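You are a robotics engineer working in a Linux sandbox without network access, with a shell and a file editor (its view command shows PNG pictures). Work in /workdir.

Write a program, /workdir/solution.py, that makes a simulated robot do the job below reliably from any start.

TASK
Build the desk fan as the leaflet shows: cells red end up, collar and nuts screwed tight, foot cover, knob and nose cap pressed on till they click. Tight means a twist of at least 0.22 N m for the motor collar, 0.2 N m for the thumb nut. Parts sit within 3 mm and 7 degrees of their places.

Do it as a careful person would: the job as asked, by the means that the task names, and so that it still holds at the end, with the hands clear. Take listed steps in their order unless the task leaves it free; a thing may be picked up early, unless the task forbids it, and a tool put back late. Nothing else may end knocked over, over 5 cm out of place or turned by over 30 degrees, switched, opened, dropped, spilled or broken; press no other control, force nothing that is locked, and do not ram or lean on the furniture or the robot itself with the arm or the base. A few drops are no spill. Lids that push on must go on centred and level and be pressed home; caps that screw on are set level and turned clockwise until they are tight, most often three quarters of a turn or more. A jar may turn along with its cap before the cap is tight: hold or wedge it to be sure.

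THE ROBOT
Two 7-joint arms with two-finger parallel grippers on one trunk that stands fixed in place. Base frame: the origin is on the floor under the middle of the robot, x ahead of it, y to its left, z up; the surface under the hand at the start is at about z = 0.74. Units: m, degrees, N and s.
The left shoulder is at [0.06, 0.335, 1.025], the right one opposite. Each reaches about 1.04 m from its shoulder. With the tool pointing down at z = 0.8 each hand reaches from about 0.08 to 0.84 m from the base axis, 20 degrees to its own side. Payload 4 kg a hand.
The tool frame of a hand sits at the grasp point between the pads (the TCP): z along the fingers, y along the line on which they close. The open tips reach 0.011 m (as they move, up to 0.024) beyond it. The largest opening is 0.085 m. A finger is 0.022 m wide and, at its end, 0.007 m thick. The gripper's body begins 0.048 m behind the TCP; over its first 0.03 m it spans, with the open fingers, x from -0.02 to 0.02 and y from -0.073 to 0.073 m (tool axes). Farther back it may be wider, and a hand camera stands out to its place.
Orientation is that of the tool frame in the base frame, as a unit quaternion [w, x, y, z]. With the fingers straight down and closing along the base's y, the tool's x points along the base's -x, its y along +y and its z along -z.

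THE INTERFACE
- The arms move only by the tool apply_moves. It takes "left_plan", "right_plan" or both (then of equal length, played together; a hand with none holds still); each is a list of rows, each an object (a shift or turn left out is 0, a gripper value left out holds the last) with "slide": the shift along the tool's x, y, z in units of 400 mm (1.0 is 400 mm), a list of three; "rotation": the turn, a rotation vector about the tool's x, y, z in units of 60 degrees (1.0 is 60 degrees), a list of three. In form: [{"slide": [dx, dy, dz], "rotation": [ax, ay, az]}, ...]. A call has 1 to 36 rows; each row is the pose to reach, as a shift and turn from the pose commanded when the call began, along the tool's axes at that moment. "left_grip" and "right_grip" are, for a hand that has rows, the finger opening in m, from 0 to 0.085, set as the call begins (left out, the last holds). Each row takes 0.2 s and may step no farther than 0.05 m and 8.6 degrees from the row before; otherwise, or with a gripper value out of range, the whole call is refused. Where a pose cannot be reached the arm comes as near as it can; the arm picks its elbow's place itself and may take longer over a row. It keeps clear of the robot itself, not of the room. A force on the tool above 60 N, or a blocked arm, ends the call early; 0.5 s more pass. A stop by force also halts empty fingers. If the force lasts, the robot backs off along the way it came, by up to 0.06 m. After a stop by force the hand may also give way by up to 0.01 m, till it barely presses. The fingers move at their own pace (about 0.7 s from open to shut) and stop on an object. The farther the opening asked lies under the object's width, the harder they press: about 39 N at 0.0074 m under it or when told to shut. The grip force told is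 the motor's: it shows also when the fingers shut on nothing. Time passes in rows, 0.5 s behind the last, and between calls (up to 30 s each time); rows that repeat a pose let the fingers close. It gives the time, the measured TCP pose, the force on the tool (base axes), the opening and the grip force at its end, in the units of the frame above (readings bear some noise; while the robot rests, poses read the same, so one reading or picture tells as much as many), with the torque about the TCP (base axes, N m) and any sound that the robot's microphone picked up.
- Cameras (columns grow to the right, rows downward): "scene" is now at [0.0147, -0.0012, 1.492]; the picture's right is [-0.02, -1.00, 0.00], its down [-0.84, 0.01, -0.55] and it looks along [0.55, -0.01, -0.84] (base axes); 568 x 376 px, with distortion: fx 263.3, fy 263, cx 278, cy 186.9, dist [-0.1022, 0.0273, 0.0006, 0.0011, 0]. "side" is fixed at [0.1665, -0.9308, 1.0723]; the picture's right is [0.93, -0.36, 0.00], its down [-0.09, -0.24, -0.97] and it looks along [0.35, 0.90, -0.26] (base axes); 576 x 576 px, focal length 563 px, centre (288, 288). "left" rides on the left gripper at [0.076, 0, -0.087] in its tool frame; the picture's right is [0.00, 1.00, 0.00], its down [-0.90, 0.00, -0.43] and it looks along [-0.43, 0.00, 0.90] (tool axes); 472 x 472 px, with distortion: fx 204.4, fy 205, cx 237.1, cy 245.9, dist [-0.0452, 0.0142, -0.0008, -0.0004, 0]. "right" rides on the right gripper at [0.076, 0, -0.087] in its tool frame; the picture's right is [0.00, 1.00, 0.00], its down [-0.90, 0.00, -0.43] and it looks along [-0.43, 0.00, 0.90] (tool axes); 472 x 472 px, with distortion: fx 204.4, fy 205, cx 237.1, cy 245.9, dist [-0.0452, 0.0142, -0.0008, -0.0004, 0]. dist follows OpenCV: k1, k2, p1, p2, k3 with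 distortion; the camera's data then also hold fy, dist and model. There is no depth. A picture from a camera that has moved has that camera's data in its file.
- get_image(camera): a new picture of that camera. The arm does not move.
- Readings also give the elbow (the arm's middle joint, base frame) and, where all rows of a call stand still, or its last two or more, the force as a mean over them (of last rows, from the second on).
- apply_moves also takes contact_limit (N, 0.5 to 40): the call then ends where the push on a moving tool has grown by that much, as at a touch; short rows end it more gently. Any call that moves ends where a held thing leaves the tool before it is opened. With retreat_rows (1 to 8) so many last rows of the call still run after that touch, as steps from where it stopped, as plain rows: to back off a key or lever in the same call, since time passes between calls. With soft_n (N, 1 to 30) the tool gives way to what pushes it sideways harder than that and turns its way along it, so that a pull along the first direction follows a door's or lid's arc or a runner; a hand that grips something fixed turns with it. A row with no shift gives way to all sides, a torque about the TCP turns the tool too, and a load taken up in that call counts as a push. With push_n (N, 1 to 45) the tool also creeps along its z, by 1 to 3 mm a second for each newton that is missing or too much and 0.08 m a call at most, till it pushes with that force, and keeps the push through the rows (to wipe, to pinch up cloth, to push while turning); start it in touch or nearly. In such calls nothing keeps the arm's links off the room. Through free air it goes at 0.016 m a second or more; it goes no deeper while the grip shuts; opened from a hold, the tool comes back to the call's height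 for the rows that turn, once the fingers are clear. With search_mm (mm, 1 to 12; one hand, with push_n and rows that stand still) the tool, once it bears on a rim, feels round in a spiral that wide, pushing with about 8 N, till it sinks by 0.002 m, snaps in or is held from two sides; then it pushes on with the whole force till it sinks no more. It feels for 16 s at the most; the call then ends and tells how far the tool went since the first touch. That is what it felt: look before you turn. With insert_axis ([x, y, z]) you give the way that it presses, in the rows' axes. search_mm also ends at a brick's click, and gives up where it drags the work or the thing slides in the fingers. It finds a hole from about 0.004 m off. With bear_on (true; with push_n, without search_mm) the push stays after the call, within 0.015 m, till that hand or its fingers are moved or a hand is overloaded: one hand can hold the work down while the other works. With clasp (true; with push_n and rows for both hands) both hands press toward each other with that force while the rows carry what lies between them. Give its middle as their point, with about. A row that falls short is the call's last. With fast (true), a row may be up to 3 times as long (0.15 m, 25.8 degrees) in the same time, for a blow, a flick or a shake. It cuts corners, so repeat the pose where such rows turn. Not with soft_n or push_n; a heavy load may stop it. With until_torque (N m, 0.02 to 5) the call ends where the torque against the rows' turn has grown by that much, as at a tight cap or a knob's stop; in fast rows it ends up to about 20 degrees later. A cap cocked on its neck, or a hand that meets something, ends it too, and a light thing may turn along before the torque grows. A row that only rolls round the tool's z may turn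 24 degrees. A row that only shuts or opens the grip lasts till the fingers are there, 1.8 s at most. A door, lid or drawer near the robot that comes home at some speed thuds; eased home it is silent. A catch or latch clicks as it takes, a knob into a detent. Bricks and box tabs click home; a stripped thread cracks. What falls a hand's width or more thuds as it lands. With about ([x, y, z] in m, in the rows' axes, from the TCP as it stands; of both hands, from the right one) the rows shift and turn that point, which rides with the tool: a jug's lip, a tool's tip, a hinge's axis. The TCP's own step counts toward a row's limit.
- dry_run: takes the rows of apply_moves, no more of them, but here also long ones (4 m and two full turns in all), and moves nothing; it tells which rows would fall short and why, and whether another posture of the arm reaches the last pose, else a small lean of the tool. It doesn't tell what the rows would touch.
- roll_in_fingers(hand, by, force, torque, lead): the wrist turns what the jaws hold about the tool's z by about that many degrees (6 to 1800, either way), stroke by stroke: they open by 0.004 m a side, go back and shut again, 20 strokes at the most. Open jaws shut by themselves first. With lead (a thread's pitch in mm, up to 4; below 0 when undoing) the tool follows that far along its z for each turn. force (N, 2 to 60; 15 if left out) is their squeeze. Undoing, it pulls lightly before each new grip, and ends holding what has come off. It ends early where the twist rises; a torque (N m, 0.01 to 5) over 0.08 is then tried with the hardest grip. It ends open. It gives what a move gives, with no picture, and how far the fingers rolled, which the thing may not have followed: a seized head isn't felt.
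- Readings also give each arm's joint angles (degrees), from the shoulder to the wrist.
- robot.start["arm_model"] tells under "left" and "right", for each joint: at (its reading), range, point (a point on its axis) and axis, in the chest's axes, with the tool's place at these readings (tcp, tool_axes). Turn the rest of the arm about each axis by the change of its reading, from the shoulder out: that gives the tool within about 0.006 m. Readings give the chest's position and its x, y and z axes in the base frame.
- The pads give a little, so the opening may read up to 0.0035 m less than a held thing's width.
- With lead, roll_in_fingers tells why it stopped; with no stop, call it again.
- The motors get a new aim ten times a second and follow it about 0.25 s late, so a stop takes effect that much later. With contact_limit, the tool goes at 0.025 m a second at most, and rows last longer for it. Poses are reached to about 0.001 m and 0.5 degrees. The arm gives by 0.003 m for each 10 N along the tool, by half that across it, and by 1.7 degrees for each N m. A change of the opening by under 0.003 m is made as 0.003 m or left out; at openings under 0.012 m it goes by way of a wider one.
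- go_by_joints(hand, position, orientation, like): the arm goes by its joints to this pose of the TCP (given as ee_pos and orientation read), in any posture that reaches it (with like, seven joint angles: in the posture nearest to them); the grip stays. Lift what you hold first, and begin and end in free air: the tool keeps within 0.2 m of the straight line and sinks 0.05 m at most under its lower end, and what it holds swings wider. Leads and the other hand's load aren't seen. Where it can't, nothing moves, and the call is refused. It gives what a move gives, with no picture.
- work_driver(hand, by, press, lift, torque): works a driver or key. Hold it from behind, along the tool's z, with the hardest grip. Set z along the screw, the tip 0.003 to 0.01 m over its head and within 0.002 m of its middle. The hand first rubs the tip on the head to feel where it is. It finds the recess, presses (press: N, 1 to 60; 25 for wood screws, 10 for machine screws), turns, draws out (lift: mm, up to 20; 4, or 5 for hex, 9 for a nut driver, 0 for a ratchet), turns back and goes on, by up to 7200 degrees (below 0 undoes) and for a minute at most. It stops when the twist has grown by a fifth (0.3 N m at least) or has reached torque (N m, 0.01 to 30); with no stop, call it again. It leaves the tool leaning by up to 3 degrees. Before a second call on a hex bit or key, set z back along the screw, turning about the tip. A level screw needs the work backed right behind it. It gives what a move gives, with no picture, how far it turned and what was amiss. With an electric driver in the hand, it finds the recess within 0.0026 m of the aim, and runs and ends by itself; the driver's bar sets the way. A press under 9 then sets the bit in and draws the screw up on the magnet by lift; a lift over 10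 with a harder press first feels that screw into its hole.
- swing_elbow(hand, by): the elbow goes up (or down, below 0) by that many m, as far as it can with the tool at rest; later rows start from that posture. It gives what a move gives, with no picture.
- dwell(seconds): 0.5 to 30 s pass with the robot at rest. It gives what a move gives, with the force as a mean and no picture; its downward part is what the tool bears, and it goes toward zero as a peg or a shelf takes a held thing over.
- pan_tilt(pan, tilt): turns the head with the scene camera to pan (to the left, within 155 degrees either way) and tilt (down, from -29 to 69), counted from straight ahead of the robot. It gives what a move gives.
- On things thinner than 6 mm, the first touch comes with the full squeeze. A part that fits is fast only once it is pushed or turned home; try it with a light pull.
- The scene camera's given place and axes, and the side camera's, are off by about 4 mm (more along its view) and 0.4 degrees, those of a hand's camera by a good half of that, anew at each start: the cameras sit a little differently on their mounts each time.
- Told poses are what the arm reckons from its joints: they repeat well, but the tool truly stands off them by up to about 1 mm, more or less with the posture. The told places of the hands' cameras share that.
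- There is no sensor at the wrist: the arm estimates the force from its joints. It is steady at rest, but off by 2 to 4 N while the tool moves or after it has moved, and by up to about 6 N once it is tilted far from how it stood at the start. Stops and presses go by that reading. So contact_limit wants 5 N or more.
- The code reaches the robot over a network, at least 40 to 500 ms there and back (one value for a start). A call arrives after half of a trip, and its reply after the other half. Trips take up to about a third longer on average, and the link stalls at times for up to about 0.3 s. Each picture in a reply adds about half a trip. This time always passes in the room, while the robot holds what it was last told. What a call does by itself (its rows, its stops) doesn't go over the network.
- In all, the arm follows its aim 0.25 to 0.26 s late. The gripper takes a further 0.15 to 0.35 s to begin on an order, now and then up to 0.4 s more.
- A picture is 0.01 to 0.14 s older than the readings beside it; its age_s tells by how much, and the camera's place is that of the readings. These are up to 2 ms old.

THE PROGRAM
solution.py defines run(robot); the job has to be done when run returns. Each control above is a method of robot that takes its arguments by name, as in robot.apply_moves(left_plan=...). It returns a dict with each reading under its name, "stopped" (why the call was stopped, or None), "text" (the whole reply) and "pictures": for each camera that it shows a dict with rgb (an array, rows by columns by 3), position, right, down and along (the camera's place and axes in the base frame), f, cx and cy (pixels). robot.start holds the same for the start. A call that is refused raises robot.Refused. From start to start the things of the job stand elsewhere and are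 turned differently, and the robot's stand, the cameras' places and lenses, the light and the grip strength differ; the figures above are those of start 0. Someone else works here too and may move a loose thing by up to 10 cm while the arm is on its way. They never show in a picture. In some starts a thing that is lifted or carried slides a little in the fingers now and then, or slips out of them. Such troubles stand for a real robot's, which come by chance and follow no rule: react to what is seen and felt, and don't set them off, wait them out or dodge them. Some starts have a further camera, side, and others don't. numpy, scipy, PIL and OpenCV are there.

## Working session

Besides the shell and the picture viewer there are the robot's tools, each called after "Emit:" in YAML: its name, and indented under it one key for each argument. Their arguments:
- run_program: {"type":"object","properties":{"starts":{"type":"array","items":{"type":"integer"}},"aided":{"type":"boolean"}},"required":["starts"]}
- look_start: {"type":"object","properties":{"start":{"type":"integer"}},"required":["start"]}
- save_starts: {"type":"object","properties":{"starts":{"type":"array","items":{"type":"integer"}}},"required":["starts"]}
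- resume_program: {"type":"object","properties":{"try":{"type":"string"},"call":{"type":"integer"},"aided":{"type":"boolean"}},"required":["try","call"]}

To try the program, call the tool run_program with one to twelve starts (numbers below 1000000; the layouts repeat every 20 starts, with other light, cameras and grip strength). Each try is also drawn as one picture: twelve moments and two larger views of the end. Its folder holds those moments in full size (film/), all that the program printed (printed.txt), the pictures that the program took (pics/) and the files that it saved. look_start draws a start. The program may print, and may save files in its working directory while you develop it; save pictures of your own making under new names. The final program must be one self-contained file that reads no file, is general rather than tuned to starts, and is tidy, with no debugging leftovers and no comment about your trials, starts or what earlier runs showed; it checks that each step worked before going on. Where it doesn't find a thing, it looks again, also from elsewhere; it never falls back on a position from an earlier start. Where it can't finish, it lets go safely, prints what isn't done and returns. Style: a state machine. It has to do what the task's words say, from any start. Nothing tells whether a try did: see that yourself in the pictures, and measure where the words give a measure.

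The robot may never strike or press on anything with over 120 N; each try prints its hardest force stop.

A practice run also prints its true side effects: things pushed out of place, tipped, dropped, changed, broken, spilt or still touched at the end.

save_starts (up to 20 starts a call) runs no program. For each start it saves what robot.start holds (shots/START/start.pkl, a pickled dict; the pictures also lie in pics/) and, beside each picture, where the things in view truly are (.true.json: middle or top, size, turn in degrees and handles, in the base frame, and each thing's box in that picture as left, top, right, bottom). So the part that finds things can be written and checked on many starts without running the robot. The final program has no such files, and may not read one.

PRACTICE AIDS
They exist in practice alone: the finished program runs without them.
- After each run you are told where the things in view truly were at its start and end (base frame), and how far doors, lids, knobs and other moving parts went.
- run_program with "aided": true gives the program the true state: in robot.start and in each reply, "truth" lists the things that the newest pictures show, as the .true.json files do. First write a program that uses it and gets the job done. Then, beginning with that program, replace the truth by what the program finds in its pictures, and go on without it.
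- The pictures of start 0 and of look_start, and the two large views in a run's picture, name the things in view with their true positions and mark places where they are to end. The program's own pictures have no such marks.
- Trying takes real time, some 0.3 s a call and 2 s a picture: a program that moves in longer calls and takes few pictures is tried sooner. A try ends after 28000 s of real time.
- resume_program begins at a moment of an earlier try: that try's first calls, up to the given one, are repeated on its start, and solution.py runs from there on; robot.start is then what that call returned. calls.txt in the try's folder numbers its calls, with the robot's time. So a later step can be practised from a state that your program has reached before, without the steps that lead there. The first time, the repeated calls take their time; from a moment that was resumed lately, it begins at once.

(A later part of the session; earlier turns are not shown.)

```bash
cd /workdir; cat src/a_geometry.py src/b_shapes.py
```

```text
"""Builds the desk fan of the leaflet with a two-armed robot.

The program keeps a model of the bench made of boxes and tubes, fits it to the hand cameras' pictures,
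and takes each part through the states LOOK, PLAN, PICK, CARRY, FIT and CHECK. A part that was moved,
slipped or fell goes to SEARCH, and is set upright by PUT_DOWN if it needs that.
Poses are 4 x 4 matrices in the robot's base frame. Shapes are written in mm, all else is in m and degrees.
"""
import functools
import itertools
from dataclasses import dataclass

import cv2
import numpy as np
from scipy.ndimage import gaussian_filter1d, maximum_filter1d
from scipy.spatial import cKDTree
from scipy.spatial.transform import Rotation

MM = 0.001
X, Y, Z = np.eye(3)


# ---------------------------------------------------------------- poses

def turn(axis, degrees=1.0):
    return cv2.Rodrigues(np.radians(degrees) * np.asarray(axis, float))[0]


def turn_of(matrix):
    """The rotation vector of a rotation matrix, in degrees."""
    return Rotation.from_matrix(matrix).as_rotvec(degrees=True)


def frame(origin=(0, 0, 0), axes=np.eye(3)):
    pose = np.eye(4)
    pose[:3, :3], pose[:3, 3] = axes, origin
    return pose


def inverse(pose):
    return frame(-pose[:3, :3].T @ pose[:3, 3], pose[:3, :3].T)


def apply(pose, points):
    return np.asarray(points) @ pose[:3, :3].T + pose[:3, 3]


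def shifted(pose, shift):
    return frame(pose[:3, 3] + shift, pose[:3, :3])


def turned(pose, rotation, about):
    return frame(about + rotation @ (pose[:3, 3] - about), rotation @ pose[:3, :3])


def norm(vector):
    return np.linalg.norm(vector, axis=-1)


def unit(vector):
    return vector / np.maximum(norm(vector), 1e-12)[..., None]


def angle(a, b):
    return np.degrees(np.arccos(np.clip(np.sum(unit(a) * unit(b), axis=-1), -1, 1)))


def swing(a, b):
    """The shortest rotation that takes direction a to direction b."""
    axis = np.cross(a, b)
    return turn(unit(axis) if norm(axis) > 1e-9 else X, angle(a, b))


def heading(degrees):
    return turn(Z, degrees)[:, 0]


def bearing(vector):
    return np.degrees(np.arctan2(vector[1], vector[0]))


def wrap(degrees):
    return (degrees + 180) % 360 - 180


def spaced(low, high, gap):
    return np.linspace(low, high, max(2, int(np.ceil((high - low) / gap)) + 1))


# ---------------------------------------------------------------- solids

SKIN = 0.25 * MM    # solids are this much smaller to a ray, so that they do not hide their own edges
CLOUD_GAP = 4 * MM


def segment(a, b):
    """Points along an edge, each followed by the edge's direction."""
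    along = spaced(0, 1, min(0.25, 2 * MM / norm(b - a)))[1:-1, None]
    return np.hstack([a + along * (b - a), np.tile(unit(b - a), (len(along), 1))])


class Box:
    """edges names what shows in a picture: t the top, s the sides, b the bottom."""

    def __init__(self, x, y, z, colour=None, edges=''):
        self.low, self.high = np.sort(np.array([x, y, z], float) * MM).T
        self.colour, self.edges = colour, edges
        self.corners = np.array(list(itertools.product(*zip(self.low, self.high))))

    def hit(self, eye, rays):
        a, b = (self.low + SKIN - eye) / rays, (self.high - SKIN - eye) / rays
        near, far = np.minimum(a, b).max(axis=1), np.maximum(a, b).min(axis=1)
        return np.where((near < far) & (near > 0), near, np.inf)

    def outline(self, eye):
        pairs = {'b': ((0, 2), (2, 6), (6, 4), (4, 0)), 't': ((1, 3), (3, 7), (7, 5), (5, 1)),
                 's': ((0, 1), (2, 3), (4, 5), (6, 7))}
        return [segment(self.corners[i], self.corners[j]) for edge in self.edges for i, j in pairs[edge]]

    def cloud(self):
        grid = np.stack(np.meshgrid(*map(spaced, self.low, self.high, [CLOUD_GAP] * 3)), -1).reshape(-1, 3)
        return grid[(np.isclose(grid, self.low) | np.isclose(grid, self.high)).any(axis=1)]


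class Tube:
    """An upright cylinder. edges as for Box, and i the bore's top edge, u its bottom edge."""

    def __init__(self, z, radius, bore=0, colour=None, edges='', at=(0, 0)):
        self.at, self.z = np.array(at) * MM, np.array(z) * MM
        self.radius, self.bore = radius * MM, bore * MM
        self.colour, self.edges = colour, edges
        self.corners = np.vstack([self.circle(self.radius, height, np.inf)[:, :3] for height in self.z])

    def circle(self, radius, height, gap):
        a = np.linspace(0, 2 * np.pi, max(16, int(2 * np.pi * radius / gap)), endpoint=False)
        c, s = np.cos(a), np.sin(a)
        return np.column_stack([self.at[0] + radius * c, self.at[1] + radius * s, height + 0 * a, -s, c, 0 * a])

    def hit(self, eye, rays):
        offset = eye[:2] - self.at
        a, b = rays[:, 0] ** 2 + rays[:, 1] ** 2, rays[:, :2] @ offset

        def span(radius):
            root = np.sqrt(np.maximum(b * b - a * (offset @ offset - radius ** 2), 0))
            return (-b - root) / a, (-b + root) / a

        low, high = (self.z[0] + SKIN - eye[2]) / rays[:, 2], (self.z[1] - SKIN - eye[2]) / rays[:, 2]
        near, far = span(self.radius - SKIN)
        near, far = np.maximum(near, np.minimum(low, high)), np.minimum(far, np.maximum(low, high))
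        if self.bore:
            first, last = span(self.bore + SKIN)
            near = np.where((first <= near) & (near < last), last, near)
        return np.where((near < far) & (near > 0), near, np.inf)

    def outline(self, eye):
        circles = {'t': (self.radius, self.z[1]), 'b': (self.radius, self.z[0]),
                   'i': (self.bore, self.z[1]), 'u': (self.bore, self.z[0])}
        lines = [self.circle(*circles[edge], 2 * MM) for edge in self.edges if edge != 's']
        offset = eye[:2] - self.at
        if 's' in self.edges and norm(offset) > self.radius:
            half = np.degrees(np.arccos(self.radius / norm(offset)))
            for side in (-half, half):
                point = self.at + self.radius * heading(bearing(offset) + side)[:2]
                lines.append(segment(np.append(point, self.z[0]), np.append(point, self.z[1])))
        return lines

    def cloud(self):
        walls = [(r, z) for z in spaced(*self.z, CLOUD_GAP) for r in {self.radius, self.bore or self.radius}]
        faces = [(r, z) for z in self.z for r in spaced(self.bore, self.radius, CLOUD_GAP)[:-1]]
        return np.vstack([self.circle(r, z, CLOUD_GAP)[:, :3] for r, z in walls + faces])


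class Shape:
    """Solids in one frame. The open ones (grids, blades) are in a hand's way but hide nothing.

    The shape is searched for by the colours of its first few solids, its marks.
    """

    def __init__(self, *solids, open_solids=(), marks=1):
        self.solids, self.open_solids, self.marks = solids, open_solids, solids[:marks]
        self.corners = np.vstack([solid.corners for solid in (*solids, *open_solids)])
        self.middle = (self.corners.min(axis=0) + self.corners.max(axis=0)) / 2
        self.radius = norm(self.corners - self.middle).max()
        self._cloud = None

    @property
    def cloud(self):
        if self._cloud is None:
            self._cloud = np.vstack([solid.cloud() for solid in (*self.solids, *self.open_solids)])
        return self._cloud

    def hits(self, pose, eye, rays, solids=None):
        """For each solid and each ray from the eye, how far away the ray meets it."""
        eye, rays = apply(inverse(pose), eye), rays @ pose[:3, :3] + 1e-12
        return np.array([solid.hit(eye, rays) for solid in solids or self.solids])


@dataclass(eq=False)
class Body:
    shape: Shape
    pose: np.ndarray = None

    @property
    def middle(self):
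        return apply(self.pose, self.shape.middle)


def first_hit(bodies, eye, rays):
    """How far each ray goes before it meets one of the bodies."""
    distance = np.full(len(rays), np.inf)
    for body in bodies:
        offset = body.middle - eye
        near = offset @ offset - np.maximum(rays @ offset, 0) ** 2 < body.shape.radius ** 2
        if near.any():
            distance[near] = np.minimum(distance[near], body.shape.hits(body.pose, eye, rays[near]).min(axis=0))
    return distance


class Skyline:
    """The uppermost points of a cloud, and the floor under them."""

    def __init__(self, cloud, floor=None):
        cloud = cloud[np.argsort(-cloud[:, 2])]
        cells = np.round(cloud[:, :2] / (2.5 * MM)).astype(int) @ (1, 4000)
        self.points, self.floor = cloud[np.unique(cells, return_index=True)[1]], floor
        self.x, self.y = self.points[:, 0].copy(), self.points[:, 1].copy()

    def rise(self, pose, boxes):
        """How far boxes in the pose's frame have to rise to be over it all; below zero if they are."""
        corners = apply(pose, np.where(np.array(list(itertools.product((0, 1), repeat=3)))[:, None], boxes[:, 1], boxes[:, 0]))
        rise = (self.floor(corners) - corners[..., 2]).max() if self.floor else -1.0
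        up = pose[2, :3] + 1e-9
        for box, low, high in zip(boxes, corners.min(axis=0), corners.max(axis=0)):
            under = self.points[(self.x > low[0]) & (self.x < high[0]) & (self.y > low[1]) & (self.y < high[1])]
            if len(under) and under[:, 2].max() - low[2] > rise:
                ends = (box[:, None] - (under - pose[:3, 3]) @ pose[:3, :3]) / up
                enter, leave = ends.min(axis=0).max(axis=1), ends.max(axis=0).min(axis=1)
                rise = max(rise, -enter[enter < leave].min(initial=1.0))
        return rise


def solid_boxes(shape, gap):
    """Boxes round a shape's solids, as low and high corners."""
    return np.array([[solid.corners.min(axis=0) - gap * (1 - Z), solid.corners.max(axis=0) + gap * (1 - Z)]
                     for solid in (*shape.solids, *shape.open_solids)])


# ---------------------------------------------------------------- the things on the bench

CORNERS = [(-59.7, 59.7), (59.7, 59.7), (59.7, -59.7), (-59.7, -59.7)]
FOOT_X = -105

# The base's and the jig's origin is on the table under the fan's axis.
BASE = Shape(
    Tube((5, 17), 75, 71, 'teal', 'ti'), Tube((5, 25), 18.75, 14.5, 'teal', 'ti'), Tube((5, 10), 26, 0, 'teal'),
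    Box((-125, -85), (-58, 58), (5, 17), 'teal', 't'), Box((-85, -73), (-25, 25), (5, 17), 'teal'),
    Box((FOOT_X - 13.6, FOOT_X + 13.6), (-15.6, 15.6), (17, 29), 'teal', 't'),
    *[Tube((17, 31), 16, 9.5, 'teal', 't', at=(FOOT_X, y)) for y in (-36, 36)],
    *[Tube((5, 17), 9.5, 0, 'teal', 't', at=at) for at in CORNERS],
    *[Tube((17, 97), 2.5, at=at) for at in CORNERS],
    open_solids=[Tube((8, 10), 71, 26)])
JIG = Shape(
    Box((-140, 92), (-95, 95), (0, 5), 'red', 't'),
    Box((-138, -126), (-45, 45), (5, 16), 'red'), Box((76, 90), (-19, 19), (5, 16), 'red'),
    *[Box(x, (side * y[0], side * y[1]), (5, 16), 'red')
      for x, y in (((-120, -90), (59, 71)), ((-19, 19), (76, 90))) for side in (-1, 1)])
TRAY_FLOOR = 4 * MM
TRAY_HALF = np.array([149, 145]) * MM
TRAY = Shape(*[Box((side * 146, side * 149), (-145, 145), (0, 10), 'tray') for side in (-1, 1)],
             *[Box((-149, 149), (side * 142, side * 145), (0, 10), 'tray') for side in (-1, 1)])
TRAY_OUTLINE = Shape(Box((-149, 149), (-145, 145), (0, 9), 'tray', 't'))
LEAFLET_WIDTH, LEAFLET_LEAN = 0.42, 25
LEAFLET = Shape(Box((0, 3), (-220, 220), (0, 300), 'white'))
CELL_HOLDER = Shape(Tube((0, 18), 12, 9.5))


@dataclass
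class Grip:
    """A way to take a part: the pads close across width at centre and reach depth beyond it, if they can."""
    centre: tuple
    width: float
    depth: tuple            # the least and the best
    across: tuple = None    # the closing direction; any across the part's axis if None
    fits: bool = True       # whether the part may go into its seat in this grip

    def __post_init__(self):
        self.centre, self.width, self.depth = np.array(self.centre) * MM, self.width * MM, np.array(self.depth) * MM


@dataclass(eq=False)
class Kind:
    """A part's origin is the middle of its underside, its z is up when it is in its seat."""
    name: str
    shape: Shape
    grips: list
    seats: list         # in the base's frame
    entry: float        # this far above the seat the part meets the seat's rim or pin
    joint: str = 'slide'
    symmetry: int = 0   # the part looks alike after a turn of so many degrees; 0 for any turn
    reversible: bool = False
    catch: float = 0    # this far above the seat its thread or its catch begins
    pitch: float = 0
    hole: tuple = None  # height and radius of a hole along its axis that shows at that end only

    def __post_init__(self):
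        self.seats = np.array(self.seats) * MM
        self.entry, self.catch, self.pitch = self.entry * MM, self.catch * MM, self.pitch * MM


def lugs(height, colour, edges):
    return [Tube((0, height), 9, 3.15, colour, edges, at=at) for at in CORNERS]


MOTOR = Kind('motor', Shape(Tube((22, 26), 5, 0, 'brass', 'ts'), Tube((0, 22), 14, 0, 'steel', 'tsb'),
                            Tube((26, 56), 2.4, 0, 'steel', 's')),
             [Grip((0, 0, 18), 28, (1, 9))], [(0, 0, 10)], 15)
COLLAR = Kind('motor collar', Shape(Tube((11, 14), 24, 8.6, 'dark', 'tis'), Tube((0, 11), 24, 19.5, 'dark', 'sbu')),
              [Grip((0, 0, 8), 48, (0, 6))], [(0, 0, 20)], 6.5, 'screw', catch=5, pitch=1)
SWITCH = Kind('speed switch', Shape(Box((-10, 10), (-12, 12), (0, 56), 'dark', 'tsb'), Tube((56, 80), 2.3, 0, None, 's')),
              [Grip((0, 0, 42), 20, (2, 12), X), Grip((0, 0, 42), 24, (2, 12), Y)], [(FOOT_X, 0, 18)], 11, symmetry=180)
CELL = Kind('cell', Shape(Tube((0, 64), 9, 0, 'blue', 'tsb'), Tube((64, 64.7), 7.5, 4, 'red', 't'),
                          Tube((64, 65), 4), Tube((63.5, 64.3), 9.1, 7.5), marks=2),
            [Grip((0, 0, 48), 18, (2, 12))], [(FOOT_X, 36, 18), (FOOT_X, -36, 18)], 13)
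CELL_IN_HOLDER = Shape(*CELL.shape.solids, *CELL_HOLDER.solids, marks=2)
COVER = Kind('foot cover', Shape(Box((-20, 20), (-58, 58), (0, 69), 'white', 'tsb')),
             [Grip((0, 0, 57), 40, (2, 14), X)]
             + [Grip((0, 44, z), 40, (4, 14), X, False) for z in (14, 55)]
             + [Grip((x, 48, 34.5), 69, (4, 12), Z, False) for x in (-10, 10)],
             [(FOOT_X, 0, 18)], 13, 'click', catch=3, symmetry=180, hole=(69, 3.5))
KNOB = Kind('speed knob', Shape(Tube((8, 13), 11, 0, 'teal', 'ts'), Tube((0, 8), 11, 2.6, 'teal', 'sbu')),
            [Grip((0, 0, 7), 22, (1, 5))], [(FOOT_X, 0, 88)], 10, 'click', catch=3, hole=(0, 2.6))
ROTOR = Kind('rotor', Shape(Tube((0, 21), 14, 2.7, 'white', 'ti'), open_solids=[Tube((0, 13), 62, 14, 'white')]),
             [Grip((0, 0, 18), 28, (0, 4))], [(0, 0, 36.5)], 29.5)
CAP = Kind('nose cap', Shape(Tube((0, 7.5), 12, 2.6, 'dark', 'sbu'), Tube((7.5, 10.5), 10.5, 0, 'dark'),
                             Tube((10.5, 13), 6.5, 0, 'dark')),
           [Grip((0, 0, 5), 24, (0, 4))], [(0, 0, 58)], 8, 'click', catch=2, hole=(0, 2.6))
DRUM = Kind('drum', Shape(Tube((0, 56), 75, 70, 'teal', 'tib'), *lugs(56, 'teal', 'tis')),
            [Grip((*72.5 * heading(a)[:2], 46), 5, (2, 12), heading(a))
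             for a in (0, -15, 15)],
            [(0, 0, 17.5)], 79.5, symmetry=90, reversible=True)
GUARD = Kind('front guard', Shape(Tube((3, 14), 18, 0, 'teal', 't'), Tube((0, 3), 75, 70, 'white', 'ti'),
                                  *lugs(3, 'white', 'ti'), open_solids=[Tube((0, 3), 70)]),
             [Grip((0, 0, 9), 36, (0, 5))], [(0, 0, 73.7)], 23.5, symmetry=90)
BUSH = Kind('bush', Shape(Tube((0, 7.2), 8, 2.9, 'orange', 'tsbiu')),
            [Grip((0, 0, 4), 16, (0, 3))], [(*at, 77) for at in CORNERS], 20, reversible=True)
NUT = Kind('thumb nut', Shape(Tube((0, 12), 12.5, 2.8, 'dark', 'tsbiu')),
           [Grip((0, 0, 8), 25, (0, 5))], [(*at, 85) for at in CORNERS], 12, 'screw', catch=5.5, pitch=0.8)

LEAFLET_ORDER = [MOTOR, COLLAR, SWITCH, CELL, COVER, KNOB, ROTOR, CAP, DRUM, GUARD, BUSH, NUT]


# ---------------------------------------------------------------- the hand

PAD_HALF = 11 * MM
CAMERA = np.array([76, 0, -87]) * MM


def fingertip(opening):
    """How far the fingertips reach beyond the TCP: they swing on links as they close."""
    return 0.011 + (np.sqrt(0.0573 ** 2 - (opening / 2 - 0.0046) ** 2) - 0.043) * 0.915


def finger_spans(opening, tip):
    """The x, y and z spans of one finger's pad, back and links, in mm."""
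    half, tip = opening / 2 / MM, tip / MM
    return [((-11, 11), (half, half + 7), (tip - 38, tip)),
            ((-11, 11), (half, half + 13.5), (tip - 45, tip - 7)),
            ((-19, 19), (half - 3, half + 34), (tip - 55, tip - 40)),
            ((-19, 19), (half - 8, min(76, half + 47)), (tip - 70, tip - 55))]


PALM = [((-20, 20), (-76, 76), (-100, -55)), ((-20, 20), (-25, 25), (-55, -47))]
WRIST = [((-56, 40), (-40, 40), (-200, -80)), ((40, 99), (-14, 14), (-120, -84)),
         ((33, 82), (-46, 46), (-167, -138)), ((-48, 48), (-48, 48), (-360, -200))]


def hand_shape(opening):
    """What of the hand shows in its camera's pictures."""
    fingers = [Box(x, np.multiply(side, y), z) for x, y, z in finger_spans(opening, fingertip(opening)) for side in (-1, 1)]
    return Shape(*fingers, *[Box(*spans) for spans in PALM])


@functools.lru_cache(256)
def hand_boxes(width, opening, gap):
    """Boxes, as low and high corners, round the hand while it closes from opening to width."""
    fingers = np.array(finger_spans(opening, fingertip(width or opening))).transpose(0, 2, 1) * MM
    fingers += gap * np.array([Y - X, X + Y])
    fingers[:, 0, 1] -= gap + (opening - width) / 2 - 1.5 * MM * (width > 0)
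    rest = np.array(PALM + WRIST).transpose(0, 2, 1) * MM + gap * np.array([-X - Y, X + Y])
    return np.concatenate([fingers, np.sort(fingers * (1, -1, 1), axis=1), rest])
```

```bash
cd /workdir; cat src/c_vision.py
```

```text
# ---------------------------------------------------------------- pictures

# For each colour the mean and the spread of log(red/green), log(blue/green) and log(brightness),
# all counted from the table top's.
COLOURS = {
    'table': [((0, 0, -0.1), (0.028, 0.03, 0.3))],
    'tray': [((0.135, -0.155, 0.15), (0.03, 0.04, 0.4))],
    'dark': [((0.08, 0.01, -0.6), (0.035, 0.055, 0.24)), ((0.08, -0.04, -1.1), (0.07, 0.1, 0.35)),
             ((-0.3, -0.35, -0.65), (0.1, 0.1, 0.35))],
    'grey': [((0.08, 0.03, -0.1), (0.032, 0.04, 0.13))],
    'white': [((0.06, 0.04, 0.55), (0.04, 0.045, 0.25))],
    'teal': [((-0.32, -0.08, 0), (0.1, 0.05, 0.6))],
    'orange': [((0.68, -0.5, -0.1), (0.16, 0.14, 0.5))],
    'red': [((0.68, 0, -0.2), (0.2, 0.11, 0.45))],
    'blue': [((-0.35, 0.42, -0.5), (0.12, 0.12, 0.45))],
    'brass': [((0.28, -0.68, -0.2), (0.09, 0.2, 0.6))],
}
OTHER_COLOUR = 2.0
HOLE_CONTRAST = 0.08


def tones(rgb):
    smooth = cv2.GaussianBlur(rgb, (0, 0), 0.8) + 4
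    red, green, blue = np.log(smooth).transpose(2, 0, 1)
    return np.dstack([red - green, blue - green, np.log(smooth.mean(axis=2))])


class Camera:
    """One camera's lens, and what is learnt about it: how it really sits and how it shows the table top."""

    def __init__(self, picture):
        self.matrix = np.array([[picture['f'], 0, picture['cx']], [0, picture.get('fy', picture['f']), picture['cy']], [0, 0, 1]])
        self.distortion = np.array(picture.get('dist', np.zeros(5)), float)
        self.height, self.width = picture['rgb'].shape[:2]
        pixels = np.stack(np.meshgrid(np.arange(self.width), np.arange(self.height)), -1).astype(float)
        flat = cv2.undistortPointsIter(pixels.reshape(-1, 1, 2), self.matrix, self.distortion, None, None, (3, 20, 1e-6))
        self.rays = unit(np.dstack([flat.reshape(pixels.shape), np.ones(pixels.shape[:2])]))
        self.mount_error = np.eye(4)
        self.table_tone = np.array([-0.05, 0.01, np.log(120)])


class View:
    """A picture. Its methods take and give points in the base frame."""

    def __init__(self, camera, picture, fingers=None):
        self.camera, self.fingers = camera, fingers
        self.rgb = picture['rgb'].astype(np.float32)
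        u, _, v = np.linalg.svd(np.array([picture['right'], picture['down'], picture['along']]).T)
        self.told = frame(picture['position'], u @ v)
        self.tones = tones(self.rgb)
        self.shares = None

    @property
    def pose(self):
        return self.told @ self.camera.mount_error

    @property
    def eye(self):
        return self.pose[:3, 3]

    def project(self, points):
        local = apply(inverse(self.pose), np.reshape(points, (-1, 3)))
        x, y = np.clip(local[:, :2] / np.maximum(local[:, 2:], 1e-3), -2, 2).T
        k1, k2, p1, p2, k3 = self.camera.distortion
        r = x * x + y * y
        scale = 1 + r * (k1 + r * (k2 + r * k3))
        bent = np.column_stack([x * scale + 2 * p1 * x * y + p2 * (r + 2 * x * x),
                                y * scale + 2 * p2 * x * y + p1 * (r + 2 * y * y)])
        return bent * np.diag(self.camera.matrix)[:2] + self.camera.matrix[:2, 2]

    def rays(self, rows, columns):
        return self.camera.rays[rows, columns].reshape(-1, 3) @ self.pose[:3, :3].T

    def shows(self, points, bodies=(), slack=0.5 * MM):
        """Which points lie in the picture with neither the fingers nor one of the bodies before them."""
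        pixels, offsets = self.project(points), np.reshape(points, (-1, 3)) - self.eye
        inside = np.all((pixels > 6) & (pixels < [self.camera.width - 6, self.camera.height - 6]), axis=1)
        return inside & (first_hit(self.blockers(bodies), self.eye, unit(offsets)) > norm(offsets) - slack)

    def blockers(self, bodies):
        return [*bodies, self.fingers] if self.fingers else bodies

    def share(self, colour):
        """For each pixel the chance that it shows this colour."""
        if self.shares is None:
            tone = self.tones - self.camera.table_tone.astype(np.float32)
            likely = {name: sum(np.exp(-0.5 * np.sum(((tone - np.float32(mean)) / np.float32(spread)) ** 2, axis=2))
                                / np.float32(np.prod(spread)) for mean, spread in modes)
                      for name, modes in COLOURS.items()}
            total = sum(likely.values()) + OTHER_COLOUR
            self.shares = {name: value / total for name, value in likely.items()}
            dark, grey, white = (self.shares[name] for name in ('dark', 'grey', 'white'))
            self.shares.update(dark=dark + grey, white=white + grey, steel=dark + grey + white + 0.6 * self.shares['tray'])
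        return self.shares[colour]

    def learn_table(self, middle):
        """Takes the commonest tone round this point of the table as the table's."""
        points = level_grid(middle[:2] - (0.2, 0.35), middle[:2] + (0.15, 0.35), middle[2], 4 * MM)
        seen = self.sample(self.tones, points).reshape(-1, 3)[self.shows(points)]
        for window in ((0.1, 0.11, 0.9), (0.05, 0.05, 0.4), (0.04, 0.04, 0.3)):
            alike = np.all(abs(seen - self.camera.table_tone) < window, axis=1)
            if alike.any():
                self.camera.table_tone = np.median(seen[alike], axis=0)
        self.shares = None

    def sample(self, image, points):
        pixels = self.project(points).astype(np.float32).reshape(*np.shape(points)[:2], 2)
        return cv2.remap(image, pixels[..., 0], pixels[..., 1], cv2.INTER_LINEAR)

    def find_edges(self, pixels, normals, reach):
        """How far along each normal the nearest edge lies, in pixels, and how clear it is."""
        steps = np.arange(-reach - 2, reach + 2.01, 0.5)
        profiles = 0
        for aside in (-1, 0, 1):
            line = (pixels + aside * normals[:, ::-1] * (1, -1))[:, None] + steps[:, None] * normals[:, None]
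            line = line.astype(np.float32)
            profiles = profiles + cv2.remap(self.rgb, line[..., 0], line[..., 1], cv2.INTER_CUBIC, None, cv2.BORDER_REPLICATE)
        slope = norm(gaussian_filter1d(profiles / 3, 1.0, axis=1, order=1)) * 2
        peaks = (slope >= np.roll(slope, 1, axis=1)) & (slope > np.roll(slope, -1, axis=1)) & (abs(steps) <= reach)
        merit = peaks * slope * np.exp(-0.5 * (steps / (0.6 * reach)) ** 2)
        best, rows = np.clip(merit.argmax(axis=1), 1, len(steps) - 2), np.arange(len(pixels))
        before, top, after = (slope[rows, best + k] for k in (-1, 0, 1))
        offsets = steps[best] + 0.25 * np.clip((before - after) / np.minimum(before - 2 * top + after, -1e-6), -1, 1)
        return offsets, np.clip((top - 4) / 14, 0, 1) * peaks.any(axis=1)


# ---------------------------------------------------------------- fitting a shape's edges to pictures

EDGE_NOISE = 0.7    # pixels
EDGE_COUNT = 80     # more edge points of one picture tell no more than so many


def measure_edges(view, bodies, others, reach):
    """For the bodies' edge points that show: the point, the pixels it crosses per m, the offset and its weight."""
    points, tangents = [], []
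    for body in bodies:
        eye = apply(inverse(body.pose), view.eye)
        lines = np.vstack([line for solid in body.shape.solids for line in solid.outline(eye)])
        points.append(apply(body.pose, lines[:, :3]))
        tangents.append(lines[:, 3:] @ body.pose[:3, :3].T)
    points, tangents = np.vstack(points), np.vstack(tangents)
    shown = view.shows(points, [*bodies, *others])
    points, tangents = points[shown], tangents[shown]
    if not len(points):
        return points, points, np.zeros(0), np.zeros(0)
    pixels = view.project(points)
    slopes = np.stack([view.project(points + 1e-5 * axis) - pixels for axis in (X, Y, Z)], axis=2) / 1e-5
    normals = unit(np.einsum('nij,nj->ni', slopes, tangents))[:, ::-1] * (1, -1)
    offsets, clearness = view.find_edges(pixels, normals, reach)
    return points, np.einsum('ni,nij->nj', normals, slopes), offsets, clearness / (1 + (offsets / (0.25 * reach)) ** 2)


def motion_rows(points, gradients, pivot):
    """How the edges' offsets change with a shift (m) and a turn (degrees) along the pivot frame's axes."""
    moments = np.radians(np.cross(points - pivot[:3, 3], gradients))
    return np.hstack([gradients @ pivot[:3, :3], moments @ pivot[:3, :3]])


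def motion(step):
    return frame(step[:3], turn(step[3:]))


def fit(bodies, views, others, freedom, reaches=(4, 3, 2, 2, 1.5), axes=np.eye(3), camera=None):
    """The motion that lays the bodies' edges, moved as one, on those in the views.

    freedom says how far they may be off, in mm and degrees along axes. With camera its mount is fitted too.
    """
    pivot = frame(bodies[0].middle, axes)
    spread = np.concatenate([np.multiply(freedom, [MM] * 3 + [1] * 3), [3 * MM] * 3 + [0.3] * 3])
    total, moved = np.zeros(12), np.eye(4)
    for reach in reaches:
        weight, pull = np.diag(spread ** -2), -total / spread ** 2
        for view in views:
            now = [Body(body.shape, moved @ body.pose) for body in bodies]
            points, gradients, offsets, trust = measure_edges(view, now, others, reach)
            rows = np.hstack([motion_rows(points, gradients, pivot),
                              -motion_rows(points, gradients, view.pose) * (view.camera is camera)])
            trust = trust * EDGE_COUNT / max(EDGE_COUNT, trust.sum()) / EDGE_NOISE ** 2
            weight += rows.T @ (rows * trust[:, None])
            pull += rows.T @ (trust * offsets)
        step = np.linalg.solve(weight, pull)
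        total += step
        moved = pivot @ motion(total[:6]) @ inverse(pivot)
        if camera:
            camera.mount_error = camera.mount_error @ motion(step[6:])
    return moved


def edge_support(bodies, views, others, reach=2.5):
    """The share of the bodies' edge points that have an edge under them, and how many points show."""
    trust = np.concatenate([measure_edges(view, bodies, others, reach)[3] for view in views])
    return (trust.mean() if len(trust) else 0.0), len(trust)


def fit_swing(body, tool, pinch, view):
    """The best pose for a body that may have slid along the pads and swung about the point that they pinch."""
    lever = norm(apply(body.pose, body.shape.corners) - pinch).max()
    swings = spaced(-45, 45, min(9, np.degrees(3 * MM / lever)))
    guesses = [Body(body.shape, turned(shifted(body.pose, slide * MM * tool[:3, 2]), turn(tool[:3, 1], degrees), pinch))
               for slide in (0, 3, 6, 10) for degrees in swings]
    guesses.sort(key=lambda guess: -edge_support([guess], [view], [], 8)[0])
    fitted = [Body(body.shape, fit([guess], [view], [], (2, 0.5, 3, 0.5, 6, 0.5), (7, 5, 4, 3, 2, 1.5), tool[:3, :3]) @ guess.pose)
              for guess in guesses[:8]]
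    return max(fitted, key=lambda guess: edge_support([guess], [view], [])[0])


# ---------------------------------------------------------------- matching a shape's colours to pictures

class Patch:
    """The pixels of a view round a point, on which a shape is tried in many poses."""

    def __init__(self, view, shape, point, radius, others):
        distance = norm(point - view.eye)
        corners = view.project(point + radius * np.array(list(itertools.product((-1, 1), repeat=3))))
        low = np.clip(corners.min(axis=0), 4, None).astype(int)
        high = np.clip(corners.max(axis=0), None, [view.camera.width - 4, view.camera.height - 4]).astype(int)
        high = np.maximum(high, low)
        stride = max(1, int(max(high - low) / 70))
        window = slice(low[1], high[1], stride), slice(low[0], high[0], stride)
        self.eye, self.rays, self.size = view.eye, view.rays(*window), view.rgb[window].shape[:2]
        self.shape, self.solids = shape, (*shape.solids, *shape.open_solids)
        self.shares = np.array([view.share(solid.colour)[window].ravel() if solid.colour else np.full(len(self.rays), np.nan)
                                for solid in self.solids])
        self.blocked = first_hit(view.blockers(others), self.eye, self.rays)
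        own = shape.marks[0].colour
        alike = [body for body in others if any(solid.colour == own for solid in body.shape.solids)]
        self.stray = self.shares[0] * (self.blocked > distance) * np.isinf(first_hit(alike, self.eye, self.rays))
        rim = max(1, round(min(0.4 * shape.radius, 0.012) / distance * view.camera.matrix[0, 0] / stride))
        self.rim = cv2.getStructuringElement(cv2.MORPH_ELLIPSE, (2 * rim + 1, 2 * rim + 1))
        self.stride = stride

    def tally(self, pose):
        """The pixels that have the colour which the pose gives them, and those that it covers or should cover."""
        if not len(self.rays):
            return np.zeros(2)
        hits = self.shape.hits(pose, self.eye, self.rays, self.solids)
        nearest = hits.min(axis=0)
        covered = np.isfinite(nearest)
        shown = np.flatnonzero(nearest < self.blocked)
        shares = self.shares[hits[:, shown].argmin(axis=0), shown]
        around = cv2.dilate(covered.reshape(self.size).astype(np.uint8), self.rim).ravel() > covered
        return np.array([np.nansum(shares), np.isfinite(shares).sum() + self.stray[around].sum()]) * self.stride ** 2


def colour_match(patches, pose):
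    right, counted = sum(patch.tally(pose) for patch in patches)
    return right / (counted + 12 * len(patches))


def climb(patches, pose, shape, freedom):
    """The pose nearby that matches the colours best, moved only in the ways that freedom leaves open."""
    best = colour_match(patches, pose)
    sizes = [min(0.3 * shape.radius, 0.008)] * 3 + [min(16, 0.5 / shape.radius)] * 3
    steps = np.diag(sizes)[np.array(freedom) > 1]
    for scale, step, sign in itertools.product((1, 1, 0.5, 0.5, 0.25), steps, (1, -1)):
        for _ in range(4):
            pivot = frame(apply(pose, shape.middle))
            tried = pivot @ motion(sign * scale * step) @ inverse(pivot) @ pose
            match = colour_match(patches, tried)
            if match < best + 0.002:
                break
            best, pose = match, tried
    return pose


def fit_slide(body, along, view, others):
    """How far the body has slid in that direction; 0 unless the view leaves no doubt."""
    patches = [Patch(view, body.shape, body.middle, 1.3 * body.shape.radius + 0.01, others)]
    slides = np.arange(11) * MM
    guesses = [Body(body.shape, shifted(body.pose, slide * along)) for slide in slides]
    merits = [colour_match(patches, guess.pose) * edge_support([guess], [view], [], 4)[0] for guess in guesses]
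    return slides[np.argmax(merits)] * (max(merits) > max(0.12, 1.2 * merits[0], 1.05 * merits[1]))


def hole_shows(views, kind, pose):
    """1 if the views show the part's hole where the pose puts it, -1 if they show none there, 0 if they can't tell."""
    height, radius = kind.hole
    normal = pose[:3, 2] * (1 if height else -1)
    ring = np.array([heading(a) for a in range(0, 360, 30)])
    points = apply(pose, (np.array([0.4, 2.6])[:, None, None] * radius * ring + height * Z) * MM)
    contrasts = [-np.subtract(*np.median(view.sample(view.tones[..., 2].copy(), points), axis=1)) for view in views
                 if angle(normal, view.eye - points[0, 0]) < 72 and view.shows(points).all()]
    return np.sign(max(contrasts) - HOLE_CONTRAST) if contrasts else 0


def top_view(views, colour, points, bodies=()):
    """For a grid of points the share of the colour in the views that show them, nan where none does."""
    total, count = np.zeros(points.shape[:2]), np.zeros(points.shape[:2])
    alike = [body for body in bodies if any(solid.colour == colour for solid in body.shape.solids)]
    for view in views:
        shown = view.shows(points, bodies)
        shown &= np.isinf(first_hit(alike, view.eye, unit(points.reshape(-1, 3) - view.eye)))
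        shown = shown.reshape(count.shape)
        total += shown * np.sqrt(view.sample(view.share(colour), points))
        count += shown
    return (total / np.where(count, count, np.nan)) ** 2


def blobs(mask, points, least=0.0, bridged=0.0):
    """The rectangles round a mask's blobs, the largest first; gaps are bridged and thin things left out."""
    mask = mask.astype(np.uint8)
    for operation, width in ((cv2.MORPH_CLOSE, bridged), (cv2.MORPH_OPEN, least)):
        size = round(width / norm(points[0, 1, :2] - points[0, 0, :2])) | 1
        mask = cv2.morphologyEx(mask, operation, cv2.getStructuringElement(cv2.MORPH_ELLIPSE, (size, size)))
    count, labels = cv2.connectedComponents(mask)
    found = [cv2.minAreaRect(points[labels == label][:, :2].astype(np.float32) / MM) for label in range(1, count)]
    found = [(np.array(middle) * MM, np.array(sides) * MM, yaw) for middle, sides, yaw in found]
    return sorted(found, key=lambda blob: -np.prod(blob[1]))


def level_grid(low, high, height, gap):
    x, y = np.meshgrid(np.arange(low[0], high[0], gap), np.arange(low[1], high[1], gap))
    return np.dstack([x, y, np.full(x.shape, height)])
```

```bash
cd /workdir; cat src/d_bench.py
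```

```text
# ---------------------------------------------------------------- the bench as far as it is known

TABLE_HEIGHT = 0.74
FIXED = 1e-4
LYING_FLAT = (4, 4, 0.3, 0.2, 0.2, 5)     # the freedom of a fit: mm and degrees
IN_JIG = (1.5, 1.5, 0.5, FIXED, FIXED, 0.5)
LEANING = (4, 4, 4, 8, 8, 8)
LEAST_MERIT, GOOD_MERIT = 0.22, 0.42
NEARBY = 0.13
PLACED, PLACED_TURN = 3 * MM, 7


@dataclass(eq=False)
class Part(Body):
    """pose is None while the part is lost or in a hand."""
    kind: Kind = None
    seat: int = None                # the seat that it is in
    last_seen: np.ndarray = None
    disturbed: bool = False         # it may lie any way up
    fast: bool = False              # it has clicked, or has been felt to be tight
    tries: int = 0

    def place(self, pose):
        self.pose = pose
        if pose is not None:
            self.last_seen = self.middle


@dataclass
class Sighting:
    pose: np.ndarray
    freedom: tuple
    colour: float       # the share of its pixels that have the right colour
    edges: float        # the share of its edge points that have an edge under them
    count: int          # how many edge points show
    hole: int
    adrift: float       # how far it floats over all else or is sunk into the floor

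    @property
    def merit(self):
        doubt = (0.85 if self.freedom == LEANING else 1) / (1 + (self.adrift / (6 * MM)) ** 4)
        return self.colour * self.edges * doubt * (1 + 0.15 * self.hole)


class Bench:
    def __init__(self):
        self.base, self.jig, self.tray = Body(BASE), Body(JIG), Body(TRAY)
        self.fixtures = []
        self.parts = [Part(kind.shape, kind=kind) for kind in LEAFLET_ORDER for _ in kind.seats]
        self.table = TABLE_HEIGHT
        self.outline = None     # of all that stood on the table at the start

    def bodies(self, *without):
        return [body for body in (self.base, self.jig, self.tray, *self.fixtures, *self.parts)
                if body.pose is not None and body not in without]

    def assembly(self):
        return [self.base, *[part for part in self.parts if part.seat is not None]]

    def seat(self, kind, number):
        return self.base.pose @ frame(kind.seats[number])

    def free_seats(self, kind):
        taken = [part.seat for part in self.parts if part.kind is kind]
        return [number for number in range(len(kind.seats)) if number not in taken]

    def seat_under(self, part):
        """The seat that the part stands in, down to its thread or its catch at least, and how far it is from home."""
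        for number in self.free_seats(part.kind):
            seat = nearest_likeness(part.kind, self.seat(part.kind, number), part.pose)
            offset = part.middle - apply(seat, part.shape.middle)
            if norm(offset[:2]) < PLACED and abs(offset[2]) < part.kind.catch + PLACED \
                    and norm(turn_of(seat[:3, :3].T @ part.pose[:3, :3])[:3 if part.kind.symmetry else 2]) < PLACED_TURN:
                return number, offset[2]
        return None, None

    def cloud(self, *without):
        return np.vstack([apply(body.pose, body.shape.cloud) for body in self.bodies(*without)])

    def skyline(self, *without):
        return Skyline(self.cloud(*without), self.floor)

    def floor(self, points):
        """The height of the table or the tray under the points."""
        if self.tray.pose is None:
            return np.full(np.shape(points)[:-1], self.table)
        return self.table + TRAY_FLOOR * np.all(abs(apply(inverse(self.tray.pose), points)[..., :2]) < TRAY_HALF, axis=-1)

    def ground(self, low, high, gap, *without):
        """A grid of points on whatever is uppermost."""
        points = level_grid(low, high, self.table, gap)
        tops = np.full(points.shape[:2], 0.0)
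        cloud = self.cloud(*without)
        cells = np.round((cloud[:, :2] - low) / gap).astype(int)
        inside = np.all((cells >= 0) & (cells < tops.shape[::-1]), axis=1)
        np.maximum.at(tops, (cells[inside, 1], cells[inside, 0]), cloud[inside, 2])
        points[..., 2] = np.maximum(self.floor(points), cv2.morphologyEx(tops, cv2.MORPH_CLOSE, np.ones((3, 3))))
        return points

    def free_spots(self, part, radius, near):
        """A few spots of level floor with room for the part, each with a cost."""
        points = level_grid(self.outline.min(axis=0), self.outline.max(axis=0), 0, 0.01).reshape(-1, 3)
        points[:, 2] = self.floor(points)
        inside = np.array([cv2.pointPolygonTest(self.outline, tuple(point[:2]), True) for point in points])
        room = cKDTree(self.cloud(part)[:, :2]).query(points[:, :2])[0] - radius
        costs = 6 * norm((points - near)[:, :2]) + 25 * np.maximum(0, 0.04 - room)
        costs[(inside < 0.03) | (room < 8 * MM)] = np.inf
        spots = []
        while len(spots) < 6 and costs.min() < np.inf:
            spots.append((points[costs.argmin()], costs.min()))
            costs[norm(points - spots[-1][0]) < 0.05] = np.inf
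        return spots

    def find_fixtures(self, view):
        """Finds the jig, the tray and the leaflet roughly in a view of the whole table; tells whether it did."""
        view.learn_table(np.array([0.58, -0.05, self.table]))
        points = level_grid((0.2, -0.9), (1.1, 0.6), self.table + 5 * MM, 3 * MM)
        teal = points[top_view([view], 'teal', points) > 0.5]
        for body, colour in ((self.jig, 'red'), (self.tray, 'tray')):
            size = np.sort(np.ptp(body.shape.corners, axis=0)[:2])
            found = [self.square_pose(body, middle, yaw)
                     for middle, sides, yaw in blobs(top_view([view], colour, points) > 0.4, points, 6 * MM, 0.03)
                     if norm(np.sort(sides) - size) < 0.08]
            if body is self.jig:
                found = [pose for pose in found if np.sum(norm(teal - pose[:3, 3]) < 0.075) > 200]
            else:
                found = [pose for pose in found if norm(pose[:3, 3] - self.jig.pose[:3, 3]) < 0.5]
            if not found:
                return False
            body.pose = found[0]
        self.base.pose = self.jig.pose.copy()
        self.fixtures = [Body(LEAFLET, find_leaflet(view, self.jig.pose[:3, 3]))]
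        return True

    def move_base(self, motion):
        for body in self.assembly():
            body.pose = motion @ body.pose

    def fit_base(self, views, held):
        """Follows the base as it shifts in the jig, if enough of it shows."""
        others = [held, *[body for body in self.bodies() if body not in self.assembly()]]
        moved = fit(self.assembly(), views, others, IN_JIG, (3, 2, 2, 1.5))
        if edge_support([Body(body.shape, moved @ body.pose) for body in self.assembly()], views, others)[0] > 0.3:
            self.move_base(moved)

    def fit_mount(self, camera, views):
        """Fits the empty base and the camera's mount together; tells whether they agree.

        The base's rims have two edges each, which a fit can mistake for one another, so it has several goes.
        """
        goes = []
        for x, y in itertools.product((0, -3 * MM, 3 * MM), repeat=2):
            camera.mount_error = frame((x, y, 0))
            pose = fit([self.base], views, [self.jig], (3, 3, 0.7, FIXED, FIXED, 1), (6, 5, 4, 3, 3, 2, 2, 1.5, 1.5),
                       camera=camera) @ self.base.pose
            goes.append((edge_support([Body(BASE, pose)], views, [self.jig])[0], pose, camera.mount_error))
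            if goes[-1][0] > 0.68:
                break
        support, self.base.pose, camera.mount_error = max(goes, key=lambda go: go[0])
        self.jig.pose = self.base.pose.copy()
        return support > 0.45

    def fit_jig(self, views):
        middle = self.jig.middle[:2]
        points = level_grid(middle - 0.2, middle + 0.2, self.table + 5 * MM, 2 * MM)
        for centre, _, yaw in blobs(top_view(views, 'red', points) > 0.5, points, 6 * MM, 0.03)[:1]:
            self.jig.pose = self.square_pose(self.jig, centre, yaw)
            self.base.pose = self.jig.pose.copy()

    def square_pose(self, body, middle, yaw):
        """The pose of a plate on the table that is about square with the robot, from its blob."""
        return frame([*middle, self.table], turn(Z, wrap(4 * yaw) / 4)) @ frame(-body.shape.middle * (1 - Z))

    def sighting(self, part, pose, views, freedom=None, patches=None):
        """How well the views bear out the part in this pose, or in the one that its edges are fitted to."""
        others = self.bodies(part)
        if freedom:
            pose = fit([Body(part.shape, pose)], views, others, freedom, (5, 4, 3, 2, 2, 1.5)) @ pose
        body = Body(part.shape, pose)
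        patches = patches or [Patch(view, part.shape, body.middle, 1.3 * part.shape.radius, others) for view in views]
        cloud = apply(pose, part.shape.cloud)
        adrift = (cloud[:, 2] - self.floor(cloud)).min()
        if adrift > 2 * MM:
            adrift = min(adrift, cKDTree(cloud).query(self.cloud(part), distance_upper_bound=0.03)[0].min())
        return Sighting(pose, freedom, colour_match(patches, pose), *edge_support([body], views, others),
                        hole_shows(views, part.kind, pose) if part.kind.hole else 0, adrift)

    def identify(self, part, mark, point, views, upright=False):
        """The best sighting of the part, any way up, with that mark over this point of the ground."""
        kind, shape, others = part.kind, part.shape, self.bodies(part)
        mark = mark.corners.mean(axis=0)
        reach = norm(shape.corners - mark).max()
        patches = [Patch(view, shape, point + 0.4 * reach * Z, 1.15 * reach + 0.006, others) for view in views]
        trials = [(up, LYING_FLAT) for up in faces(kind)[:1 if upright else None]]
        if not upright and norm(self.cloud(part)[:, :2] - point[:2]).min() < reach:
            trials += [(up, LEANING) for up in faces(kind) + slants(kind)]
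        found = []
        for up, freedom in trials:
            poses = []
            for yaw in np.arange(0, (kind.symmetry or 1) if abs(up[2]) == 1 else 360, min(15, 0.6 / shape.radius)):
                axes = turn(Z, yaw) @ swing(up, Z)
                poses.append(frame(point - axes @ mark * (1, 1, 0) - (shape.corners @ axes[2]).min() * Z, axes))
            best = max(poses, key=lambda pose: colour_match(patches, pose))
            if colour_match(patches, best) < 0.2:
                continue
            best = climb(patches, best, shape, freedom)
            if colour_match(patches, best) < 0.4:
                continue
            found.append(self.sighting(part, best, views, freedom, patches))
            if abs(up[2]) < 0.1 and not kind.reversible:
                other_way = turned(found[-1].pose, turn(best[:3, :3] @ up, 180), apply(found[-1].pose, shape.middle))
                found.append(self.sighting(part, other_way, views, freedom, patches))
        return max(found, key=lambda sighting: sighting.merit, default=None)

    def clues(self, part, mark, views, low, high):
        """Points of the ground between low and high over which an unexplained blob may be that mark."""
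        size = np.sort(np.ptp(mark.corners, axis=0))
        hollow = getattr(mark, 'bore', 0) > 0.5 * size[2] / 2
        ground = self.ground(low, high, 2 * MM, part)
        found = []
        for height in {mark.corners[:, 2].mean(), min(np.ptp(part.shape.corners, axis=0)) / 2}:
            share = top_view(views, mark.colour, ground + height * Z, self.bodies(part))
            for least in (0.55, 0.25):
                for middle, sides, _ in blobs(share > least, ground, 0 if hollow else min(0.5 * size[0], 0.012)):
                    if 0.4 * size[1] < max(sides) + 2 * MM < 2.6 * part.shape.radius \
                            and all(norm(point[:2] - middle) > 0.5 * size[1] for point in found):
                        column, row = np.round((middle - low) / (2 * MM)).astype(int)
                        heights = ground[max(0, row - 2):row + 3, max(0, column - 2):column + 3, 2]
                        found.append(np.append(middle, np.median(heights)))
        return found

    def search(self, part, views, low, high, upright=False):
        """All sightings of the part in the views, the best first."""
        found = [self.identify(part, mark, point, views, upright)
                 for mark in part.shape.marks for point in self.clues(part, mark, views, low, high)]
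        found = sorted(filter(None, found), key=lambda sighting: -sighting.merit)
        middles = [apply(sighting.pose, part.shape.middle) for sighting in found]
        return [sighting for n, sighting in enumerate(found) if sighting.merit > LEAST_MERIT
                and all(norm(middles[n] - better) > part.shape.radius for better in middles[:n])]

    def take_stock(self, kind, views, low, high):
        """Finds the parts of a kind as they were laid out, and the holders that cells stand in."""
        missing = [part for part in self.parts if part.kind is kind and part.pose is None]
        sample = Part(CELL_IN_HOLDER if kind is CELL else kind.shape, kind=kind)
        found = self.search(sample, views, low, high, upright=kind is not COVER) if missing else []
        for part, sighting in zip(missing, found):
            part.place(sighting.pose)
            if kind is CELL:
                self.fixtures.append(Body(CELL_HOLDER, sighting.pose))

    def locate(self, part, views):
        """Fits the part to the views where it was, or else looks for it round there; tells whether they show it."""
        found = []
        if part.pose is not None:
            found = [self.sighting(part, part.pose, views, LYING_FLAT if self.lies_flat(part) else LEANING)]
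        if not found or found[0].merit < GOOD_MERIT or part.disturbed:
            low, high = part.last_seen[:2] - NEARBY, part.last_seen[:2] + NEARBY
            found += self.search(part, views, low, high, upright=not part.disturbed and part.pose[2, 2] > 0.99)
        best = max(found, default=None,
                   key=lambda sighting: sighting.merit - norm(apply(sighting.pose, part.shape.middle) - part.last_seen) * 2)
        part.place(best.pose if best and best.merit > LEAST_MERIT else None)
        return part.pose is not None

    def still_there(self, part, view, earlier):
        """Whether a new view shows the part where the earlier ones did; it is fitted to them all."""
        if self.sighting(part, part.pose, [view]).colour < 0.4:
            return False
        freedom = LYING_FLAT if self.lies_flat(part) else LEANING
        alone = self.sighting(part, part.pose, [view], freedom)
        if norm(apply(alone.pose, part.shape.middle) - part.middle) > 3 * MM:
            return False
        part.place(self.sighting(part, part.pose, [view, *earlier], freedom).pose)
        return True

    def lies_flat(self, part):
        return abs(part.pose[2, :3]).max() > np.cos(np.radians(1.5))

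    def check_neighbours(self, part, views):
        """Finds again those loose parts round the part that the views no longer show in their places."""
        for other in self.parts:
            if other is not part and other.seat is None and other.pose is not None \
                    and norm(other.middle - part.last_seen) < NEARBY + other.shape.radius:
                sighting = self.sighting(other, other.pose, views)
                if sighting.count > 40 and sighting.colour < 0.3 and not self.locate(other, views):
                    other.disturbed = True


def find_leaflet(view, jig):
    """The leaflet's pose, from the line behind the jig along which the table gives way to paper."""
    best, gap = (-np.inf, None), 4 * MM
    for yaw in range(-30, 31, 2):
        pose = frame(jig, turn(Z, yaw))
        points = apply(pose, level_grid((0.08, -0.4), (0.3, 0.4), 0, gap))
        paper = view.sample(view.tones[..., 2].copy(), points) > view.camera.table_tone[2] + 0.35
        paper = cv2.blur(np.float32(paper & (view.sample(view.share('teal'), points) < 0.5)), (3, round(LEAFLET_WIDTH / gap)))
        step = paper[:, 4:] - paper[:, :-4]
        row, column = np.unravel_index(step.argmax(), step.shape)
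        if step.max() > best[0]:
            best = step.max(), frame(points[row, column + 2], pose[:3, :3] @ turn(Y, LEAFLET_LEAN))
    return best[1]


def likenesses(kind, pose):
    """The poses in which the part looks the same as in this one."""
    level = np.cross(Z, pose[:3, 2])
    if not kind.symmetry and norm(level) > 0.05:
        pose = frame(pose[:3, 3], swing(pose[:3, 1], unit(level) * np.sign(level @ pose[:3, 1] + 1e-9)) @ pose[:3, :3])
    flips = [np.eye(4)] + [turned(np.eye(4), turn(X, 180), kind.shape.middle)] * kind.reversible
    return [pose @ flip @ frame(axes=turn(Z, a)) for flip in flips for a in range(0, 360, kind.symmetry or 15)]


def nearest_likeness(kind, pose, other):
    return min(likenesses(kind, pose), key=lambda likeness: norm((likeness - other)[:3, :3].ravel()))


def faces(kind):
    """The part's own directions that can point up when it lies flat."""
    ups = [Z] if kind.reversible else [Z, -Z]
    return ups + ([X, Y] if kind.symmetry == 180 else [X] if kind.shape.radius < 0.05 else [])


def slants(kind):
    """Those that may point up when it leans on something."""
    angles = (25, 60, 120, 155) if kind.shape.radius < 0.05 else (20,)
    return [turn(axis, a) @ Z for a in angles for axis in ((X, Y) if kind.symmetry == 180 else (Y,))]
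```

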